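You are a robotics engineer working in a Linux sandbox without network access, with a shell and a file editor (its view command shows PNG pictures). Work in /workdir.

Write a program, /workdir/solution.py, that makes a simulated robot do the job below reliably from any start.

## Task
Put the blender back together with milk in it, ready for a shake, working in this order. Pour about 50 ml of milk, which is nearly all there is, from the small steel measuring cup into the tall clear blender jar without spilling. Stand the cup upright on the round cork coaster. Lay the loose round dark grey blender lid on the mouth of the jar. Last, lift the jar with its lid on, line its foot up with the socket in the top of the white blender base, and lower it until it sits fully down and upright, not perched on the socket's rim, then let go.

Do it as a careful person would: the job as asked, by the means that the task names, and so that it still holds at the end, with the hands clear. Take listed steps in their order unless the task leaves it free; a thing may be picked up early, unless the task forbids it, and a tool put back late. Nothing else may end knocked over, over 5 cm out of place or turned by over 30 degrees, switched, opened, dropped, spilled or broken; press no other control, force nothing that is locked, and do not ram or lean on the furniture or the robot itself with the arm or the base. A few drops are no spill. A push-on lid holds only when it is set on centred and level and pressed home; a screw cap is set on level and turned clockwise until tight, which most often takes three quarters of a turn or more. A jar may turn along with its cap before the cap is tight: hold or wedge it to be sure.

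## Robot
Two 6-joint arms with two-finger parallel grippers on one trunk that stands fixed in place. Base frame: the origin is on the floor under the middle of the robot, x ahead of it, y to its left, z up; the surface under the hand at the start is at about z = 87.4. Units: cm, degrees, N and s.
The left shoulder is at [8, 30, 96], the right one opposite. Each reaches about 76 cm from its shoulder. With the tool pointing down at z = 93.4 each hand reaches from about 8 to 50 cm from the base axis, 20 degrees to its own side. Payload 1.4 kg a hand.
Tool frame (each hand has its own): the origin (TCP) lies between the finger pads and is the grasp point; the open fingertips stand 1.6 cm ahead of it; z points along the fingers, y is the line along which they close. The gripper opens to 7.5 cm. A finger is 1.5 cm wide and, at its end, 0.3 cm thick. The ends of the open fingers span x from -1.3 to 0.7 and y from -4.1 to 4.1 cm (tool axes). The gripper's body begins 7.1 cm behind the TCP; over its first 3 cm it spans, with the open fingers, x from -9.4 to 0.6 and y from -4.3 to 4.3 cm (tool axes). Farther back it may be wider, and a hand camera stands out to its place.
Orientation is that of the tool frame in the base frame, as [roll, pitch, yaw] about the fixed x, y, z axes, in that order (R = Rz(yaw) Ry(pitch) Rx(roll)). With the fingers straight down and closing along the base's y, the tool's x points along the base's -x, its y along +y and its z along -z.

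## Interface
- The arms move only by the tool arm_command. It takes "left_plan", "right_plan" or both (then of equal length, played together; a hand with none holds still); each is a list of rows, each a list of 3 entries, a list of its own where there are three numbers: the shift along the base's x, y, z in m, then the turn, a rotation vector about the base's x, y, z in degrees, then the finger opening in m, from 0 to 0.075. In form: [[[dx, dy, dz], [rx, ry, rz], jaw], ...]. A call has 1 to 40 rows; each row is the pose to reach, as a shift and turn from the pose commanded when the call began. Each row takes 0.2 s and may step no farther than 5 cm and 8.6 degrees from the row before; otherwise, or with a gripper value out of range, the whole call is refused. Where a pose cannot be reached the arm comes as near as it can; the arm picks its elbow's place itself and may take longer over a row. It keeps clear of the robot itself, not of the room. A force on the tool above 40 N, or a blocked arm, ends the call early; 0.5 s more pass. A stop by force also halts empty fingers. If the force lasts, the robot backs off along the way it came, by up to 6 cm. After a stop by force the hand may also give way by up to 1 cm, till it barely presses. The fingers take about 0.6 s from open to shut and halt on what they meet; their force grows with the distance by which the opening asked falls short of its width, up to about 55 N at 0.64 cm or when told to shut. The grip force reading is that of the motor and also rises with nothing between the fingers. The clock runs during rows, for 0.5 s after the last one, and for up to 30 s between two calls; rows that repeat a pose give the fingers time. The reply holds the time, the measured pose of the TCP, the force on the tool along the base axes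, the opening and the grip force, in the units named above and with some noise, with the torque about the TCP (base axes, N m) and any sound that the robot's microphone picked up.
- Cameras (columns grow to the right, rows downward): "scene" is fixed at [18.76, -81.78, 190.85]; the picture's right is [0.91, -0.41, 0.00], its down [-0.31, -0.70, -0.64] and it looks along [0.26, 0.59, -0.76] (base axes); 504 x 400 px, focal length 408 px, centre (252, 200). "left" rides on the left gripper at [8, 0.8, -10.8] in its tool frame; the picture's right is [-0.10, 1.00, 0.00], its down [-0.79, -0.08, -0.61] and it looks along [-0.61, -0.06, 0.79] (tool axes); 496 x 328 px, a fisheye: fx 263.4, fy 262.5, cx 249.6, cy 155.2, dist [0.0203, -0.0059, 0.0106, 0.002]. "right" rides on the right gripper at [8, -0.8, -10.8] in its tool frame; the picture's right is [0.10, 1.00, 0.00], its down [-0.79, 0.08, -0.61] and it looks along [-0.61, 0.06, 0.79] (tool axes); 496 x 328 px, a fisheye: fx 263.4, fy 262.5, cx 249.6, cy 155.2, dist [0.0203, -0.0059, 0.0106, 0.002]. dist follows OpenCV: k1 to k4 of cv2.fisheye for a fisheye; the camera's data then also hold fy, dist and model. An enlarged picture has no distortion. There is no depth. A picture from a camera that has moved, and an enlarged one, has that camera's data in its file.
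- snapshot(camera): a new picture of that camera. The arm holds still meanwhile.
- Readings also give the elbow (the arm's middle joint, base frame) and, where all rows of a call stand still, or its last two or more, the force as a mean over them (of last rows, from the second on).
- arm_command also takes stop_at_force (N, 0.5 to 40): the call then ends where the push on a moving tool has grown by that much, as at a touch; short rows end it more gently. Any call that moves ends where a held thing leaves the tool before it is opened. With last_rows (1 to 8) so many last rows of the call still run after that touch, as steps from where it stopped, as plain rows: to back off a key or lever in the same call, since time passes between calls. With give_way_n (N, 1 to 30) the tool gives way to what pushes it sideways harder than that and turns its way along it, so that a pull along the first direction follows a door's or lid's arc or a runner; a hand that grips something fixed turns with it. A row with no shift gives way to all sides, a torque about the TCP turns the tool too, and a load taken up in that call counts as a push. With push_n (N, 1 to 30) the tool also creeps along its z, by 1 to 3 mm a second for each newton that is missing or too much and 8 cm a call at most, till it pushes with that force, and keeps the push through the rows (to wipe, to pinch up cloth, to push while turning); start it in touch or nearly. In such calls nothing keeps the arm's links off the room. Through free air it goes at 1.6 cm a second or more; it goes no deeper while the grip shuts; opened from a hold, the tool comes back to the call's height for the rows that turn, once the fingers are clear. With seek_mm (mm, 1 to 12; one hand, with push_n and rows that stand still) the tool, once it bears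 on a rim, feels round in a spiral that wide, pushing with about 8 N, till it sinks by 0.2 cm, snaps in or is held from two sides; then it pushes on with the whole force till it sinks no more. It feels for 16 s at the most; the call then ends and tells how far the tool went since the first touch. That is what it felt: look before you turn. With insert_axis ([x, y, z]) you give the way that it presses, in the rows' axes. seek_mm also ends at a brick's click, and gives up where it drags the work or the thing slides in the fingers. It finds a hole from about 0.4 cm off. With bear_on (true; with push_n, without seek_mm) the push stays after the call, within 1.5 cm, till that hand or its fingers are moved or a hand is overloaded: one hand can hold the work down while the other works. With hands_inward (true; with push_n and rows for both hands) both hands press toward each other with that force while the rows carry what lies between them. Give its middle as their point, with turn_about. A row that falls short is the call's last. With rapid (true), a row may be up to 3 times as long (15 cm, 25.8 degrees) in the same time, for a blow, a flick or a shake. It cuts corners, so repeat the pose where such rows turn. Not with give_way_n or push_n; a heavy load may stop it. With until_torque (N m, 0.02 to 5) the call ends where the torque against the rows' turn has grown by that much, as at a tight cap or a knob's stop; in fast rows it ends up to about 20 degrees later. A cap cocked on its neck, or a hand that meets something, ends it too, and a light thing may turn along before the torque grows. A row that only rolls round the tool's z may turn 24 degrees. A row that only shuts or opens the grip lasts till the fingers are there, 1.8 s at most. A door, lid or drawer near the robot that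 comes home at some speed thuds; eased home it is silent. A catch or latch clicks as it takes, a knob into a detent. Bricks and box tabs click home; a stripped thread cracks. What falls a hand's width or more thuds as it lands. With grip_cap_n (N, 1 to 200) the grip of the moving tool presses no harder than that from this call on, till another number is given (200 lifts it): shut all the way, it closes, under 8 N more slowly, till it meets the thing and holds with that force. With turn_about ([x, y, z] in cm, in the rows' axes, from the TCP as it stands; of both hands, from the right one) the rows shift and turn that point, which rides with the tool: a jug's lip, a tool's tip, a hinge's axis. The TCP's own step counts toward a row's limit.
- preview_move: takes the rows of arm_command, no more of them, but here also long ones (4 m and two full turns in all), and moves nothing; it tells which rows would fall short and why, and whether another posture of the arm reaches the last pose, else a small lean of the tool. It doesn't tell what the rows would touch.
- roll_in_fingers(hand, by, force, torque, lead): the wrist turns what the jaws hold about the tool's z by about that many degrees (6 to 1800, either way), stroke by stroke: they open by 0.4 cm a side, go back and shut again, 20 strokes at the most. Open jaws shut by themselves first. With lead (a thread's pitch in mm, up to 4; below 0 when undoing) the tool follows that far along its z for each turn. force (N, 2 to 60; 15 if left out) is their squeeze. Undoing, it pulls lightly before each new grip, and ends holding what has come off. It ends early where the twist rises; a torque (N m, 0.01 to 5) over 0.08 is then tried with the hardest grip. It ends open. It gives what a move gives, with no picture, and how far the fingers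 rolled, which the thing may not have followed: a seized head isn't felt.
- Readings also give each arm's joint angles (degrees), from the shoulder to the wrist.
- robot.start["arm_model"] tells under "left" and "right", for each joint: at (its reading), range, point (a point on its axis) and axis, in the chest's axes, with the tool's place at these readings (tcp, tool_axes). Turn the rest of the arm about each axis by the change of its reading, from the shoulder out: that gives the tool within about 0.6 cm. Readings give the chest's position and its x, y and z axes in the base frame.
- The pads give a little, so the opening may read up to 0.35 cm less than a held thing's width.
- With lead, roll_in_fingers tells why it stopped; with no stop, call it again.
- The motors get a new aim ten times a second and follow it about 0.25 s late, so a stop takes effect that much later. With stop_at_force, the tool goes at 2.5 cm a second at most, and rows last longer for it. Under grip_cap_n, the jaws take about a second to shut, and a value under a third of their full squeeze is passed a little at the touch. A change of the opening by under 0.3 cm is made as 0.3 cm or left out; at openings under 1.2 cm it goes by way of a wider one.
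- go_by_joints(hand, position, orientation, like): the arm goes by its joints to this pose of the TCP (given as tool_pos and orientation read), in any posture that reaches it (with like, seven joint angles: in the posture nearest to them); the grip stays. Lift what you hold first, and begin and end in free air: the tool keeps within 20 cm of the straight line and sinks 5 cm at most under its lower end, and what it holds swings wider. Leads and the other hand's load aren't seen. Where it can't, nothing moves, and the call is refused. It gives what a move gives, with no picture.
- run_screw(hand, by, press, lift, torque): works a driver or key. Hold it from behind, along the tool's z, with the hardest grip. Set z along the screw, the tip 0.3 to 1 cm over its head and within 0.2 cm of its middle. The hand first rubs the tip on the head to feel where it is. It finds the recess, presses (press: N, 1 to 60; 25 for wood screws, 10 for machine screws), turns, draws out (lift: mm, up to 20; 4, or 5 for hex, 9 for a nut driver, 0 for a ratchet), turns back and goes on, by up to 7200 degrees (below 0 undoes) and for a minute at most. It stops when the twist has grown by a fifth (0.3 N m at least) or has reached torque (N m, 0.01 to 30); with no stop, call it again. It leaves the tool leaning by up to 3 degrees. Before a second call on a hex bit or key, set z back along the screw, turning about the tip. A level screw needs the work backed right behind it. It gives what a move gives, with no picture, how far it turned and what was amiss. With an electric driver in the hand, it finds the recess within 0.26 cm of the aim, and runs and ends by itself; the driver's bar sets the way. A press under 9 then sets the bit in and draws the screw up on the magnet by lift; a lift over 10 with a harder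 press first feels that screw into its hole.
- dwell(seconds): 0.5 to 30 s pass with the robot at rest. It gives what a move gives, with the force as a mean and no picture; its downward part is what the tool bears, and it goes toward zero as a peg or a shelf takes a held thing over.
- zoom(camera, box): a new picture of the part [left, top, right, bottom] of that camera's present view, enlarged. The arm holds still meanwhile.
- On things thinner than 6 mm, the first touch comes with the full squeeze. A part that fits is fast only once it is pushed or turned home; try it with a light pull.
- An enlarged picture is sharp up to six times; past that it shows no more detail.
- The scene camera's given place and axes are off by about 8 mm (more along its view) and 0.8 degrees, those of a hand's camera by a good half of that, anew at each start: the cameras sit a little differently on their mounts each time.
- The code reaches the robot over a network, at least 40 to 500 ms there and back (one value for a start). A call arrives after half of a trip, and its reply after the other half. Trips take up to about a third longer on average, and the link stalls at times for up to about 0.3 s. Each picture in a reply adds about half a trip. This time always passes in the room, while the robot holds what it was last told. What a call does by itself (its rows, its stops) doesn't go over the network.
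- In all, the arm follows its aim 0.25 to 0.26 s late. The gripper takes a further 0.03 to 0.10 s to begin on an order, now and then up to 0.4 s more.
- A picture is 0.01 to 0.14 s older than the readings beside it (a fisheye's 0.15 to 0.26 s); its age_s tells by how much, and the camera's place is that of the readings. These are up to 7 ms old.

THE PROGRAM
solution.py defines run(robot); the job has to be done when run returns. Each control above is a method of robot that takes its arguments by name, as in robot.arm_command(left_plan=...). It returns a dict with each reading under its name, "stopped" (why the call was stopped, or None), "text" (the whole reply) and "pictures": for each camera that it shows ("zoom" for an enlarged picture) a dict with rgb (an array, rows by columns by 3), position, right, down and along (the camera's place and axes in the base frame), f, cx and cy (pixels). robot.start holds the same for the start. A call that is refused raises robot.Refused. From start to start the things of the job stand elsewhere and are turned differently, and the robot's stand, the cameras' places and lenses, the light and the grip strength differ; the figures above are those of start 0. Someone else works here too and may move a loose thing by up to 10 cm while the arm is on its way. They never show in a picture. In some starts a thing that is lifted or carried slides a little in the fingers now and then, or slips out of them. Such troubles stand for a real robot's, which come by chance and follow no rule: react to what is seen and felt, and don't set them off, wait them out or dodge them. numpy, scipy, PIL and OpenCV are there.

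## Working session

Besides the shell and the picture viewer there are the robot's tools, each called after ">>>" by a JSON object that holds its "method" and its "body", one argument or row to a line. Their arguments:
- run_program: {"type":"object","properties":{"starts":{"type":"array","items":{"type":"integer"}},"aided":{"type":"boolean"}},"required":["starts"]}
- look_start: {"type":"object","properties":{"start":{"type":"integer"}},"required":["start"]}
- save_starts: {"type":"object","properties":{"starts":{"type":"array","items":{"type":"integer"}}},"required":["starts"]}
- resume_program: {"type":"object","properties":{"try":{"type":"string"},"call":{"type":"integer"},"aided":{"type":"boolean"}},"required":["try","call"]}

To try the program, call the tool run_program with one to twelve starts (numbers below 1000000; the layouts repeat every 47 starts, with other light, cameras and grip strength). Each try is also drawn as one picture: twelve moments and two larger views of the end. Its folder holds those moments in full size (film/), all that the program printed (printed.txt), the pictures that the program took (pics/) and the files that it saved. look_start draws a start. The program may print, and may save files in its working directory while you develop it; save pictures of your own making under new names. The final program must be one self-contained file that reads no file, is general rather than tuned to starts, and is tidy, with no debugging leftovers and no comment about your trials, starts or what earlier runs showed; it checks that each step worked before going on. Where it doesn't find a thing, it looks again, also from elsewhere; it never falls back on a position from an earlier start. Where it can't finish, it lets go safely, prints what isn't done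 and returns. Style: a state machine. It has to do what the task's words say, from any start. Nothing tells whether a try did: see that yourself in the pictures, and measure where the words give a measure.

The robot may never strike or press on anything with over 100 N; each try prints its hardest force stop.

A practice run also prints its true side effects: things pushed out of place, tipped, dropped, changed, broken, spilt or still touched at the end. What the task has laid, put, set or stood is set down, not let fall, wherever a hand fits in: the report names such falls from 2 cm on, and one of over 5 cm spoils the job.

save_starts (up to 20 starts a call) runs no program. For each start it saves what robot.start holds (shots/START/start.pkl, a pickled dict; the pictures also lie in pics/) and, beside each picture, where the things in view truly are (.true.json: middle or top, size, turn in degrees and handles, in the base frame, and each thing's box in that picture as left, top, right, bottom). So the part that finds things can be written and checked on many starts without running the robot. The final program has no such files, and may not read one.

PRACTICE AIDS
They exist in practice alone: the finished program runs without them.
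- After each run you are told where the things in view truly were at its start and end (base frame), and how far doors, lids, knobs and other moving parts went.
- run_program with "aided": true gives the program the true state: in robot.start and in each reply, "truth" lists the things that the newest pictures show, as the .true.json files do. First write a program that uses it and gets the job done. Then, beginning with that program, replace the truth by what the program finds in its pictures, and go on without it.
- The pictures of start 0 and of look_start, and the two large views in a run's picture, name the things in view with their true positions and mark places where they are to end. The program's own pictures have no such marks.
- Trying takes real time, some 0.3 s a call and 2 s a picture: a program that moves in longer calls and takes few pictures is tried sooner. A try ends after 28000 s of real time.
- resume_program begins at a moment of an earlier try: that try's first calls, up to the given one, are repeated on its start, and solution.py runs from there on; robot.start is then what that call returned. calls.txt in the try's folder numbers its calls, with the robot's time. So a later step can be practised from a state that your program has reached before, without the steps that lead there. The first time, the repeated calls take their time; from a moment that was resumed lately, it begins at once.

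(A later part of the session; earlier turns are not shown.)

```bash
cd /workdir; ls; ls dev | head -80; wc -l src/*.py; cat dev/x_log.py; cat dev/mk.sh
```

```text
__pycache__
dev
pics
runs
shots
solution.py
src
start0
a.png
a1.py
a2.py
a3.py
a4.py
a5.py
b.png
b1.pkl
b1.py
b2.py
b3.py
c.txt
c1.py
c2.py
c3.py
cal0.py
cams.pkl
dims.py
e.py
e1.py
e2.py
e3.py
e4.py
e5.py
e6.py
e7.py
e8.py
e9.py
ed.py
h1.py
kin.py
l.txt
lib.py
m.png
m1.py
m2.py
mk.sh
mont.py
mot.py
o1.txt
o2.txt
p1.py
p1a.txt
p1b.txt
p2.py
p2a.txt
p2b.txt
p3.py
r1.py
reg.pkl
show.py
sl.py
src_038
src_039
src_043
summ.py
t0.py
t1.py
t2.py
t3.py
t4.py
t5.py
v1.pkl
v1.py
v2.py
v3.py
v4.py
v7.pkl
vis0.py
x_aid.py
x_common.py
x_e1.py
x_e2.py
x_e3.py
x_log.py
  118 src/p10_geometry.py
   92 src/p20_arm.py
  124 src/p30_room.py
   46 src/p40_routes.py
  167 src/p45_body.py
  137 src/p50_camera.py
   32 src/p55_calibration.py
  225 src/p60_outlines.py
  170 src/p65_plans.py
  254 src/p70_senses.py
  212 src/p80_hands.py
  281 src/p90_job.py
 1858 total

import pickle, time, os
np.set_printoptions(precision=2, suppress=True, linewidth=170)
LOG=open('log.txt','w'); DUMP=[]; CLOCK=[0,0]; T0=time.time(); PICS=[0]
def log(*a): print('%4.0f #%d'%tuple(CLOCK),*a,file=LOG,flush=True)
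_print=print
def print(*a,**k):
    _print(*a,**k)
    if 'file' not in k: log('PRINT',*a)
def fmt(T): return '(%.2f,%.2f,%.2f h%.1f t%.1f)'%(*T[:3,3],heading_of(T),tilt_of(T))
class Spy:
    def __init__(s, robot): s.r=robot; s.start=robot.start; s.Refused=robot.Refused; s.truth={x['name']:x for x in robot.start.get('truth',[])}
    def __getattr__(s, k):
        def f(**kw):
            r=getattr(s.r,k)(**kw); CLOCK[1]+=1; PICS[0]+=k in('zoom','snapshot')
            if 'time_s' in r: CLOCK[0]=r['time_s']; s.force={h:r.get(h+'_grip_force') for h in SIDE}
            if r.get('stopped'): log('STOPPED',k,r['stopped'])
            for line in r.get('text','').split('\n'):
                if 'sound' in line.lower() or 'hear' in line.lower(): log('SOUND',line[:200])
            for x in r.get('truth',[]): s.truth[x['name']]=x
            return r
        return f
NAMES={'jar':'blender jar','closed jar':'blender jar','cup':'measuring cup','lid':'blender jar lid','coaster':'cork coaster','base':'blender base jar seat'}
def tru(name):
    x=JOB.robot.truth.get(NAMES[name])
    return '' if not x else 'TRUE %s y%s t%s z%s'%(x.get('centre',x.get('top')),x.get('yaw'),x.get('tilt'),x.get('foot_top_z',[0])[0])
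def dump(kind,name,looks,T):
    views=[dict({k:v for k,v in l.view.__dict__.items() if k!='grey'},free=np.packbits(l.free>0)) for l in looks]
    pickle.dump(dict(kind=kind,name=name,views=views,T=T,truth=dict(JOB.robot.truth),things=dict(JOB.things),tool=[a.tool() for a in JOB.arms]),open('look%03d.pkl'%len(DUMP),'wb')); DUMP.append(kind); return 'L%d'%(len(DUMP)-1)
def each(looks,o,T): return np.array([score([l],o,T) for l in looks])
def wrap(cls,name,before=None,after=None):
    f=getattr(cls,name)
    def g(self,*a,**k):
        if before: before(self,*a,**k)
        r=f(self,*a,**k)
        if after: after(self,r,*a,**k)
        return r
    g.__name__=name; setattr(cls,name,g)
_fit=fit_standing
def fit_standing(looks,name,T,reach):
    F,sure=_fit(looks,name,T,reach)
    if reach!=0.5: log('fit',name,fmt(F),'d',(F-T)[:2,3],'sure %.2f'%sure,*[each(looks,o,F) for o in OUTLINES[name] if o is not None],tru(name),dump('fit',name,looks,F))
    return F,sure
_looks=Body.looks
def looks_(self,*a,**k):
    self.last_looks=_looks(self,*a,**k); return self.last_looks
Body.looks=looks_
def b_held(self,*a): self.before=self.held_pose()
def a_held(self,r,*a):
    T=self.held_pose(); n=self.held.name; L=self.last_looks
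    log('held',n,fmt(T),'d',(T-self.before)[:3,3],turn_between(self.before,T).round(1),each(L,whole(n),T),'w',self.held.arm.width,'F',self.robot.force[self.held.arm.hand],tru(n),dump('held',n,L,T))
wrap(Hands,'see_held',b_held,a_held)
def b_ref(self,n,**k): self.before=self.things[n]
for _k in('refine','see_askew'): wrap(Body,_k,b_ref,lambda s,r,n,_k=_k,**k: log(_k,n,bool(r),fmt(s.things[n]),'d',(s.things[n]-s.before)[:3,3],each(s.last_looks,OUTLINES[n][0],s.things[n]),tru(n),dump(_k,n,s.last_looks,s.things[n])))
_missing=missing
def missing(looks,n,T):
    r=_missing(looks,n,T)
    if r: log('missing?',n,matched(looks,OUTLINES[n][0],T[None],0.06)[:,0],tru(n),dump('missing',n,looks,T))
    return r
def gname(name,g):
    if 'jar' in name: return 'b%.0f/l%.0f/z%.0f'%(wrapped(bearing(g.T[:3,2])-180),np.degrees(np.arccos(-g.T[2,2])),g.T[2,3])
    return ('rim' if g.cost>=2 else 'hdl')+'%.0f'%np.degrees(np.arccos(-g.T[2,2]))
wrap(Hands,'plan',None,lambda s,m,n,*a: log('plan',n,'%.1f'%m.cost,m.arm.hand,gname(n,m.grip),None if m.place is None else fmt(m.place)))
wrap(Hands,'lower',None,lambda s,r,T: log('lowered',(s.held_pose()-T)[:3,3]))
wrap(Arm,'set_jaw',None,lambda s,r,j: j or log('closed',s.width,'F',s.robot.force[s.hand]))
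def b_sock(s,a): s.before=a.errors.copy()
wrap(Job,'post_at_socket',b_sock,lambda s,r,a: log('helper',bool(r),(a.errors-s.before)[6:9],'eye',a.camera()[:3,3].round(),'base',fmt(s.things['base']),each(s.last_looks,whole('base'),s.things['base']),dump('base','base',s.last_looks,s.things['base'])))
wrap(Job,'calibrate',None,lambda s,r: [log('cal',a.hand,len(s.sightings[a.hand]),a.errors.round(1)) for a in s.arms])
wrap(Job,'measure_milk',None,lambda s,r: log('milk %.1f'%r,[round(float(milk_seen([l],s.things['cup']) or -1),1) for l in s.last_looks],dump('milk','cup',s.last_looks,s.things['cup'])))
def save_job(self,name):
    d={k:v for k,v in self.__dict__.items() if k not in('survey','robot','arms','counter','sightings','held','way_out','failed_grips','last_looks','scene')}
    d['_arms']=[{k:v for k,v in a.__dict__.items() if k!='robot'} for a in self.arms]; d['_views']=[self.scene.__dict__]
    h=self.held; d['_held']=h and (h.name,self.arms.index(h.arm),tuple(h.grip),h.T); d['_state']=name; d['_clock']=list(CLOCK)
    pickle.dump(d,open('state%d.pkl'%CLOCK[1],'wb'))
def enter(name):
    def f(self):
        if self.calibrated and name not in('recover','give_up'): self.arms[0].by_rows([self.arms[0].aim]); save_job(self,name)
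        log('==',name,'real %.0f cpu %.0f pics %d'%(time.time()-T0,time.process_time(),PICS[0]))
    return f
for n in 'survey calibrate take_cup pour stand_cup check_milk place_jar take_lid lay_lid take_jar seat_jar inspect recover free_hand give_up'.split(): wrap(Job,n,enter(n))
RESUME=None
def run(robot):
    global JOB
    spy=Spy(robot)
    if not RESUME: JOB=Job(spy); return JOB.run()
    d=pickle.load(open(RESUME,'rb')); JOB=Job(spy) if 0 else Job.__new__(Job); JOB.robot=spy
    def made(cls,x): o=cls.__new__(cls); o.__dict__.update(x); return o
    JOB.arms=[made(Arm,dict(a,robot=spy)) for a in d.pop('_arms')]; JOB.scene=made(View,d.pop('_views')[0])
    h=d.pop('_held'); JOB.held=h and Held(h[0],JOB.arms[h[1]],Grip(*h[2]) if isinstance(h[2],tuple) else GRIPS[h[0]][h[2]],h[3]); JOB.way_out=None; JOB.failed_grips=[]
    state=d.pop('_state'); CLOCK[:]=d.pop('_clock'); JOB.__dict__.update(d); JOB.survey=getattr(JOB,state); JOB.run()
#!/bin/bash
cd /workdir; cat src/p*.py dev/x_log.py > solution.py; [ -n "$1" ] && echo "RESUME='/workdir/runs/$1'" >> solution.py; [ -n "$2" ] && cat dev/$2 >> solution.py; python -m py_compile solution.py
```

```bash
cd /workdir; cat src/p80_hands.py src/p90_job.py
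```

```text
# ---------------------------------------------------------------- taking, carrying and putting down

# Weight in N and the place of its centre.
LOADS = {"cup": (1.2, [1, 0, 2]), "lid": (1.0, [0, 0, 1.3]),
         "jar": (5.5, [0.5, 0, 9]), "closed jar": (6.4, [0.5, 0, 11])}
# What a thing is meant to rest on, and how high that is.
RESTS = {"cup": ("coaster", COASTER_TOP), "lid": ("jar", LID_ON_JAR[2, 3]), "closed jar": ("base", SOCKET_FLOOR)}
# The usual shifts and turns of a thing in the fingers, in the tool's axes.
SLIDE = np.array([0.25, 0.12, 0.25, 1.2, 3.0, 1.2])
PAUSES = (24, 11)


class Hands(Body):
    """Handles one thing at a time."""

    def __init__(self, robot):
        super().__init__(robot)
        self.failed_grips, self.way_out = [], None

    def plan(self, name, finish_with, finish_from=lambda poses: np.zeros(len(poses))):
        T = self.held_pose() if self.held else self.things[name]

        def usable(arm, grip):
            if self.held:
                return 0.0 if arm is self.held.arm and grip is self.held.grip else np.inf
            failures = sum(arm is a and grip is g for a, g in self.failed_grips)
            return grip_strain(arm, grip, T[None], without(self.things, name))[0] + 1.0 * failures

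        pairs = list(product(self.arms, GRIPS[name])) + ([(self.held.arm, self.held.grip)] if self.held else [])
        move = plan_move(name, T, pairs, self.things, finish_with, finish_from, usable)
        if not np.isfinite(move.cost):
            raise Trouble(f"no grip on the {name} leads to its goal")
        return move

    def make(self, name, move):
        """Takes the thing if need be, and puts it down where the move says; tells whether it is now in hand."""
        if not self.held:
            self.take(name, move.arm, move.grip)
        if move.place is not None:
            self.set_down(move.place)
        return self.held is not None

    def see_from(self, arm, name):
        """The pose of a thing as the hand that waits before it has to go by."""
        T, (body, handle) = self.things[name], OUTLINES[name]
        looks = self.looks(name, T, hand=arm)
        T = polish(looks, whole(name), T, T, [0.3, 0.3, 0.15, 0, 0, 0 if handle is None else 1.5])
        if any(score(looks, part, T) < 0.8 * least for part, least in zip(OUTLINES[name], LEAST[name])):
            self.park(arm)
            self.spot_near(name)
            raise Moved(f"the {name} is not where the hand went for it")
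        return T

    def take(self, name, arm, grip):
        self.park(self.other(arm))
        arm.set_jaw(grip.jaw)
        planned = self.things[name]
        self.failed_grips.append((arm, grip))
        self.go(arm, arm.joints(planned @ shifted(grip.T, grip.back)), PAUSES)
        T = self.see_from(arm, name)
        self.way_out = arm, T[:3, :3] @ grip.back, grip.jaw
        arm.settle(T @ shifted(grip.T, grip.back), 0.2)
        arm.follow([T @ shifted(grip.T, 0.25 * grip.back)], 1.5)
        arm.follow([T @ grip.T], 0.8)
        arm.settle(T @ grip.T)
        arm.set_jaw(0)
        if not grip.widths[0] < arm.width < grip.widths[1]:
            raise Trouble(f"the fingers did not close on the {name} as they should")
        self.held, self.way_out = Held(name, arm, grip, inv(arm.tool()) @ T), None
        del self.things[name]
        self.lift(shifted(T, LIFT * UP))
        self.check_grip()
        self.hold_at(shifted(T, LIFT * UP))
        self.failed_grips.pop()

    def holds(self):
        return self.held.arm.width > 0.6 * self.held.grip.widths[0]

    def feel_held(self):
        if not self.holds():
            raise Trouble(f"the {self.held.name} has slipped out of the fingers")

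    def see_held(self, helper=None):
        """Measures how the thing sits in the fingers, for it may have slid."""
        self.feel_held()
        name, arm, _, _ = self.held
        T, outline = self.held_pose(), whole(name)
        looks = self.looks(name, T, hand=None if helper else arm, helper=helper)
        fits = np.array([polish(looks, outline, T, arm.tool(), wider * SLIDE) for wider in (1, 2, 4)])
        best = fits[(matched(looks, outline, fits)[0] - [0, 0.01, 0.03]).argmax()]
        if score(looks, outline, best) > 0.7 * LEAST[name][0]:
            self.held = self.held._replace(T=inv(arm.tool()) @ best)

    def check_grip(self, helper=None):
        """Looks at the held thing; if it has slid far, the plans have to be made anew for the grip as it now is."""
        self.see_held(helper)
        name, _, grip, T = self.held
        slide = T @ grip.T
        if np.linalg.norm(slide[:3, 3]) > 2.0 or np.linalg.norm(turn_between(np.eye(4), slide)) > 7:
            self.held = self.held._replace(grip=grip._replace(T=inv(T)))
            raise Moved(f"the {name} has slid in the fingers")

    def watch(self):
        super().watch()
        if self.held:
            self.check_grip()

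    def bring(self, *poses, step=1.0, angle=2.5, touching=False):
        """Moves the held thing straight through some poses."""
        self.held.arm.follow([T @ inv(self.held.T) for T in poses], step, angle, touching)
        self.feel_held()

    def hold_at(self, T):
        self.held.arm.settle(T @ inv(self.held.T), 0.15 + 0.015 * self.held.arm.load[3])

    def carry(self, goal):
        """Takes the held thing, upright, around all obstacles to a pose."""
        name, arm, _, in_tool = self.held
        self.park(self.other(arm))
        start = shifted(upright(self.held_pose()), np.clip(0.4 * tilt_of(self.held_pose()) - 1, 0, 8) * UP)
        heading, others = heading_of(start), self.in_way_of(arm)
        room = min(arm.room(arm.joints(np.array([start, goal]) @ inv(in_tool))).min() - 0.5, -3)

        def tools(states):
            return standing(*states.T) @ inv(in_tool)

        def gap_of(states):
            q, skin = arm.joints(tools(states)), moved_balls(standing(*states.T), SKIN[name])
            gaps = [arm.gap(q, arm.width, self.things, others), room_gap(skin, self.things),
                    ball_gap(skin, others) - 2, box_distance(skin[..., :3], TRUNK).min(-1),
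                    ball_gap(skin, arm.balls(q)[:, -len(UPPER_BALLS):])]
            return np.where(arm.room(q) > room, np.minimum.reduce(gaps), -99)

        short = wrapped(heading_of(goal) - heading)
        for change in (short, short - 360 * np.sign(short)):
            states = find_route(np.r_[start[:3, 3], heading], np.r_[goal[:3, 3], heading + change],
                                np.array([1, 1, 1, 4.0]), np.array([9, 10, 9, 25.0]), gap_of, self.rng)
            if states is not None:
                self.travel(arm, tools(states), 2.5, 5.0, PAUSES)
                return self.watch()
        raise Trouble(f"there is no free way for the {name}")

    def hover(self, T, helper=None):
        """Holds the thing exactly at a pose, going by how it is seen to sit in the fingers."""
        for _ in range(3):
            self.check_grip(helper)
            near = self.held.arm.miss(T @ inv(self.held.T)) < 0.6
            self.hold_at(T)
            if near:
                return

    def lift(self, T):
        weight, centre = LOADS[self.held.name]
        self.held.arm.bear(weight, placed(self.held.T, [centre])[0])
        self.bring(T, step=0.8)

    def lower(self, T):
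        """Lowers the thing to where it should rest and lets its support take the weight."""
        self.bring(shifted(T, -0.2 * UP), step=0.3)
        self.held.arm.bear(0)
        if self.held_pose()[2, 3] - T[2, 3] > 1.0:
            self.lift(shifted(T, LIFT * UP))
            raise Trouble(f"the {self.held.name} came to rest too high")

    def feel_down(self, poses, height):
        """Slides the held thing through the poses until it has sunk below a height."""
        for T in poses:
            if self.held_pose()[2, 3] > height:
                self.bring(T, step=0.4, angle=1.0, touching=True)

    def resting(self, name, T):
        """Where a thing comes to stand that leaves the hand at T."""
        under, height = RESTS.get(name, (None, 0))
        on_it = under in self.things and apart(T, self.things[under]) < 3
        heading = 0 if OUTLINES[name][1] is None else heading_of(upright(T))
        return standing(T[0, 3], T[1, 3], COUNTER + on_it * height, heading)

    def let_go(self):
        name, arm, grip, _ = self.held
        T = self.held_pose()
        self.things[name], self.held = self.resting(name, T), None
        self.way_out = arm, upright(T)[:3, :3] @ grip.back, grip.jaw
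        self.withdraw()

    def withdraw(self):
        """Opens the hand that is at a thing and draws it back."""
        (arm, way, jaw), self.way_out = self.way_out, None
        arm.relax()
        arm.set_jaw(jaw)
        arm.follow([shifted(arm.tool(), way)], 1.2)

    def set_down(self, T):
        name, arm, _, _ = self.held
        self.carry(shifted(T, LIFT * UP))
        self.hover(shifted(T, LIFT * UP))
        self.hold_at(shifted(T, 0.7 * UP))
        self.lower(T)
        self.let_go()
        if not self.refine(name, hand=arm):
            self.find(name)

    def put_aside(self):
        """Stands the held thing on the nearest free place that the hand reaches."""
        name, arm, grip, _ = self.held
        places = free_places(name, self.things)
        costs = grip_strain(arm, grip, places, self.things) + apart(places, self.held_pose()) / 10
        if not np.isfinite(costs).any():
            raise Trouble(f"there is no free place for the {name}")
        self.failed_grips.append((arm, grip))
        self.set_down(places[(costs + self.rng.random(len(costs))).argmin()])


# ---------------------------------------------------------------- the job

WANTED_MILK, LEAST_MILK = 53.0, 44.0
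MOST_TROUBLES = 16


class Job(Hands):
    """A state machine: each state is a method that does one step, checks it and names the next."""

    def __init__(self, robot):
        super().__init__(robot)
        self.counter, self.sightings, self.calibrated = None, {hand: [] for hand in SIDE}, False
        self.milk, self.poured, self.pours, self.tipped = None, None, 0, False
        self.troubles, self.troubles_in_hand = 0, 0

    def run(self):
        state = self.survey
        while state:
            try:
                state = state()
            except (Trouble, self.robot.Refused) as trouble:
                print(f"{state.__name__}: {trouble}")
                self.troubles += 1
                self.troubles_in_hand = (self.troubles_in_hand + 1) * (self.held is not None)
                if self.troubles < MOST_TROUBLES:
                    state = self.recover
                else:
                    state = self.give_up if self.troubles < MOST_TROUBLES + 4 else None
        left = [step for step, done in self.steps().items() if not done]
        print("Not done: " + "; ".join(left) if left else "The blender is ready.")

    def rests_in_place(self, name, within, lean):
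        """Whether a thing was last seen to rest on what it is meant for."""
        under, height = RESTS[name]
        if name not in self.things or under not in self.things or name in self.lost:
            return False
        T, under = self.things[name], self.things[under]
        return apart(T, under) < within and abs(T[2, 3] - under[2, 3] - height) < 0.8 and tilt_of(T) < lean

    def steps(self):
        closed = "closed jar" in self.things or bool(self.held) and self.held.name == "closed jar"
        return {"pour the milk": self.tipped,
                "stand the cup on the coaster": self.rests_in_place("cup", 1.3, 5.0),
                "lay the lid on the jar": closed,
                "seat the jar in the base": self.rests_in_place("closed jar", 1.0, 4.0)}

    def next_step(self):
        """The first state whose work is still to do; a thing that it has no use for is put aside first."""
        if not self.calibrated:
            return self.calibrate if "kitchen" in self.things else self.survey
        tipped, cup_stands, closed, seated = self.steps().values()
        if not tipped:
            state, name = self.take_cup, "cup"
        elif not cup_stands:
            state, name = self.stand_cup, "cup"
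        elif self.poured is None:
            state, name = self.check_milk, None
        elif not closed:
            lid_waits = "lid" in self.things and self.things["lid"][2, 3] < COUNTER + 1
            state, name = (self.place_jar, "jar") if lid_waits else (self.take_lid, "lid")
        else:
            state, name = (self.inspect, None) if seated else (self.take_jar, "closed jar")
        return self.free_hand if self.held and (self.held.name != name or self.troubles_in_hand > 3) else state

    def survey(self):
        for arm in self.arms:
            if arm.tool()[2, 3] < COUNTER + 5:
                arm.follow([shifted(arm.tool(), [-2, 0, 14])])
        self.park()
        self.counter = CounterMap(self.strips())
        self.find("base")
        self.things["kitchen"] = self.things["base"]
        return self.calibrate

    def calibrate(self):
        """Finds the errors of the arms and the cameras, so that all agree on where things are."""
        for name in ("jar", "cup", "lid", "coaster"):
            self.find(name)
        for arm in self.arms:
            self.sight_counter(arm, self.counter, self.sightings[arm.hand])
        T = true_cameras(self.scene, self.arms, sum(self.sightings.values(), []))
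        for name, old in self.things.items():
            self.things[name] = standing(*self.scene.ground(old[:3, 3], T), heading_of(old))
        self.scene.T, self.calibrated = T, True
        for name in without(self.things, "kitchen"):
            self.find(name)
        self.things["kitchen"] = self.things["base"]
        return self.next_step()

    def measure_milk(self):
        """Millilitres in the standing cup, seen from two sides where a hand can get there."""
        self.find("cup")
        cup = self.things["cup"]
        for arm in sorted(self.arms, key=lambda a: -SIDE[a.hand] * cup[1, 3]):
            self.park(self.other(arm))
            helper = self.post(arm, "cup", cup, (22, 40), (42, 58))
            self.watch()
            milk = milk_seen(self.looks("cup", cup, 0.0, helper=helper), cup)
            if milk is not None:
                return milk
        raise Trouble("the level of the milk cannot be seen")

    def take_cup(self):
        def finish_with(arm, grip):
            to_coaster = min(coaster_strain(arm, grip, self.things).min(), MOVE_COST + 1)
            return pour_strain(arm, grip, self.things).min() + to_coaster

        if self.milk is None:
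            self.milk = self.measure_milk()
        self.find("cup")
        self.find("jar")
        return self.pour if self.make("cup", self.plan("cup", finish_with)) else self.take_cup

    def pour(self):
        """Tips the cup just so far that it keeps what is not wanted."""
        _, arm, grip, _ = self.held
        jar, heading = self.things["jar"], HEADINGS[easiest(pour_strain(arm, grip, self.things))]
        self.carry(pouring(jar, grip, heading, 0))
        kept = self.milk - WANTED_MILK - 3 * self.pours
        onset, last = tilt_that_leaves(self.milk + 15), tilt_that_leaves(kept) if kept > 2 else MOST_TILT
        self.bring(*pouring(jar, grip, heading, np.linspace(0, onset, 8)), angle=5.0)
        self.watch()
        self.bring(*pouring(jar, grip, heading, np.linspace(onset, last - 5, 12)), angle=2.0)
        self.see_held()
        self.hold_at(pouring(jar, grip, heading, last))
        self.robot.dwell(seconds=6)
        self.tipped, self.poured, self.pours = True, None, self.pours + 1
        self.bring(*pouring(jar, grip, heading, np.linspace(last, 0, 12)), angle=5.0)
        return self.stand_cup

    def stand_cup(self):
        if not self.held:
            self.find("cup")
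            self.find("coaster")
        if self.make("cup", self.plan("cup", lambda arm, grip: coaster_strain(arm, grip, self.things).min())):
            costs = coaster_strain(self.held.arm, self.held.grip, self.things)
            self.set_down(coaster_places(self.things)[easiest(costs)])
            self.find("coaster")
            if not self.steps()["stand the cup on the coaster"]:
                raise Trouble("the cup stands off the middle of the coaster")
        return self.next_step()

    def check_milk(self):
        left = self.measure_milk()
        self.poured = self.milk - left
        print(f"About {self.poured:.0f} of {self.milk:.0f} ml are in the jar.")
        self.tipped = self.poured > LEAST_MILK or left < 6 or self.pours > 2
        return self.next_step()

    def seating_cost(self, arm, grip):
        return seat_strain(arm, grip, self.things, self.scene.eye).min()

    def place_jar(self):
        """Stands the jar where the lid can be laid on it and from where it can be lifted onto the base."""
        self.find("jar")
        move = self.plan("jar", self.seating_cost, lambda jars: lid_strain_at(self.arms, self.things, jars))
        if move.place is not None:
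            self.make("jar", move)
            return self.place_jar
        return self.free_hand if self.held else self.take_lid

    def take_lid(self):
        self.find("lid")
        self.find("jar")
        move = self.plan("lid", lambda arm, grip: lid_strain(arm, grip, self.things, self.things["jar"]).min())
        return self.lay_lid if self.make("lid", move) else self.take_lid

    def lay_lid(self):
        _, arm, grip, _ = self.held
        best = easiest(lid_strain(arm, grip, self.things, self.things["jar"]))
        above = shifted(lid_places(self.things["jar"])[best], LIFT * UP)
        self.carry(above)
        for aside in (0, -0.35, 0.35, 0):
            self.lift(above)
            self.refine("jar")
            place = dipping(arm, lid_places(self.things["jar"])[best], 0, aside, 0, 0)
            self.dip_lid(place)
            if self.held_pose()[2, 3] < place[2, 3] + 0.14:
                break
        self.let_go()
        self.refine("jar")
        if not (self.see_askew("lid", hand=arm) and self.rests_in_place("lid", 0.6, 2.0)):
            self.things["lid"] = upright(self.things["lid"])
            raise Trouble("the lid does not lie flat on the jar")
        del self.things["lid"]
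        self.things["closed jar"] = self.things.pop("jar")
        return self.next_step()

    def dip_lid(self, place):
        """Dips the near edge of the lid into the jar's mouth, draws it to the wall, and lets the far edge down."""
        arm = self.held.arm
        self.hover(dipping(arm, place, 0.6, 0, LIFT))
        self.bring(dipping(arm, place, 0.6, 0, 0.7), dipping(arm, place, -0.5, 0, 0.7), step=0.3)
        self.bring(dipping(arm, place, -0.5, 0, -0.1, 0), step=0.3, angle=1.0, touching=True)
        self.lower(place)

    def take_jar(self):
        self.find("closed jar")
        self.refine("base")
        return self.seat_jar if self.make("closed jar", self.plan("closed jar", self.seating_cost)) else self.take_jar

    def seat_jar(self):
        _, arm, grip, _ = self.held
        seat = seat_places(self.things)[easiest(seat_strain(arm, grip, self.things, self.scene.eye))]
        clear = shifted(seat, (SOCKET_DEPTH + LIFT) * UP)
        self.carry(clear)
        helper = self.post_at_socket(self.other(arm))
        for ahead, aside in ((0.9, 0), (1.3, 0), (1.1, 0.6), (1.1, -0.6)):
            self.hover(dipping(arm, seat, ahead, aside, SOCKET_DEPTH + 1.8), helper)
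            self.ease_in(seat, ahead, aside)
            self.see_held(helper)
            if self.held_pose()[2, 3] < seat[2, 3] + 1.2 and apart(self.held_pose(), seat) < 1.5:
                arm.bear(0)
                self.let_go()
                return self.inspect
            self.bring(clear, step=0.5, touching=True)
        raise Trouble("the jar's foot does not enter the socket")

    def ease_in(self, seat, ahead, aside):
        """Dips the near edge of the foot into the socket, draws it back till it drops, and rights the jar."""
        arm, floor = self.held.arm, seat[2, 3]
        self.bring(dipping(arm, seat, ahead, aside, SOCKET_DEPTH - 0.5), dipping(arm, seat, ahead - 0.5, aside, -1.0),
                   step=0.4)
        self.feel_down([dipping(arm, seat, back, 0.7 * (-1) ** i, -1.0)
                        for i, back in enumerate(np.arange(ahead - 0.8, -1.2, -0.3))], floor + 1.7)
        self.feel_down([dipping(arm, seat, back, 0, -1.0, 0) for back in (0, -0.4, 0.4, 0)], floor + 0.4)

    def post_at_socket(self, arm):
        """Brings a hand's camera level with the socket and makes it agree with the scene camera on where that is."""
        base, outline = self.things["base"], whole("base")
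        if not self.post(arm, "base", base, (30, 70), (8, 30)):
            return None
        looks = self.looks("base", base, helper=arm)[1:]
        seen = polish(looks, outline, base, base, [0.4, 0.4, 0.4, 0, 0, 0])
        if score(looks, outline, seen) < 0.6 * LEAST["base"][0]:
            return None
        arm.errors[6:9] += (base - seen)[:3, 3]
        return arm

    def inspect(self):
        """With the hands clear, looks whether all still holds."""
        self.park()
        self.find("cup")
        self.find("coaster")
        if not self.see_askew("closed jar"):
            self.find("closed jar")
        if not all(self.steps().values()):
            raise Trouble("not everything is in its place")

    def free_hand(self):
        self.put_aside()
        self.troubles_in_hand = 0
        return self.next_step()

    def back_off(self):
        """Takes the hand away from a thing that it does not hold, and a held thing off its support."""
        if self.held and not self.holds():
            self.let_go()
        elif self.way_out:
            self.withdraw()
        elif self.held and room_gap(moved_balls(self.held_pose(), SKIN[self.held.name]), self.things) < 0.5:
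            self.lift(shifted(self.held_pose(), LIFT * UP))

    def recover(self):
        self.back_off()
        gone = self.gone()
        self.lost.update(gone)
        for name in gone:
            self.find(name)
        return self.next_step()

    def give_up(self):
        self.back_off()
        self.lost.update(self.gone())
        if self.held:
            self.put_aside()
        self.park()


def run(robot):
    Job(robot).run()
```

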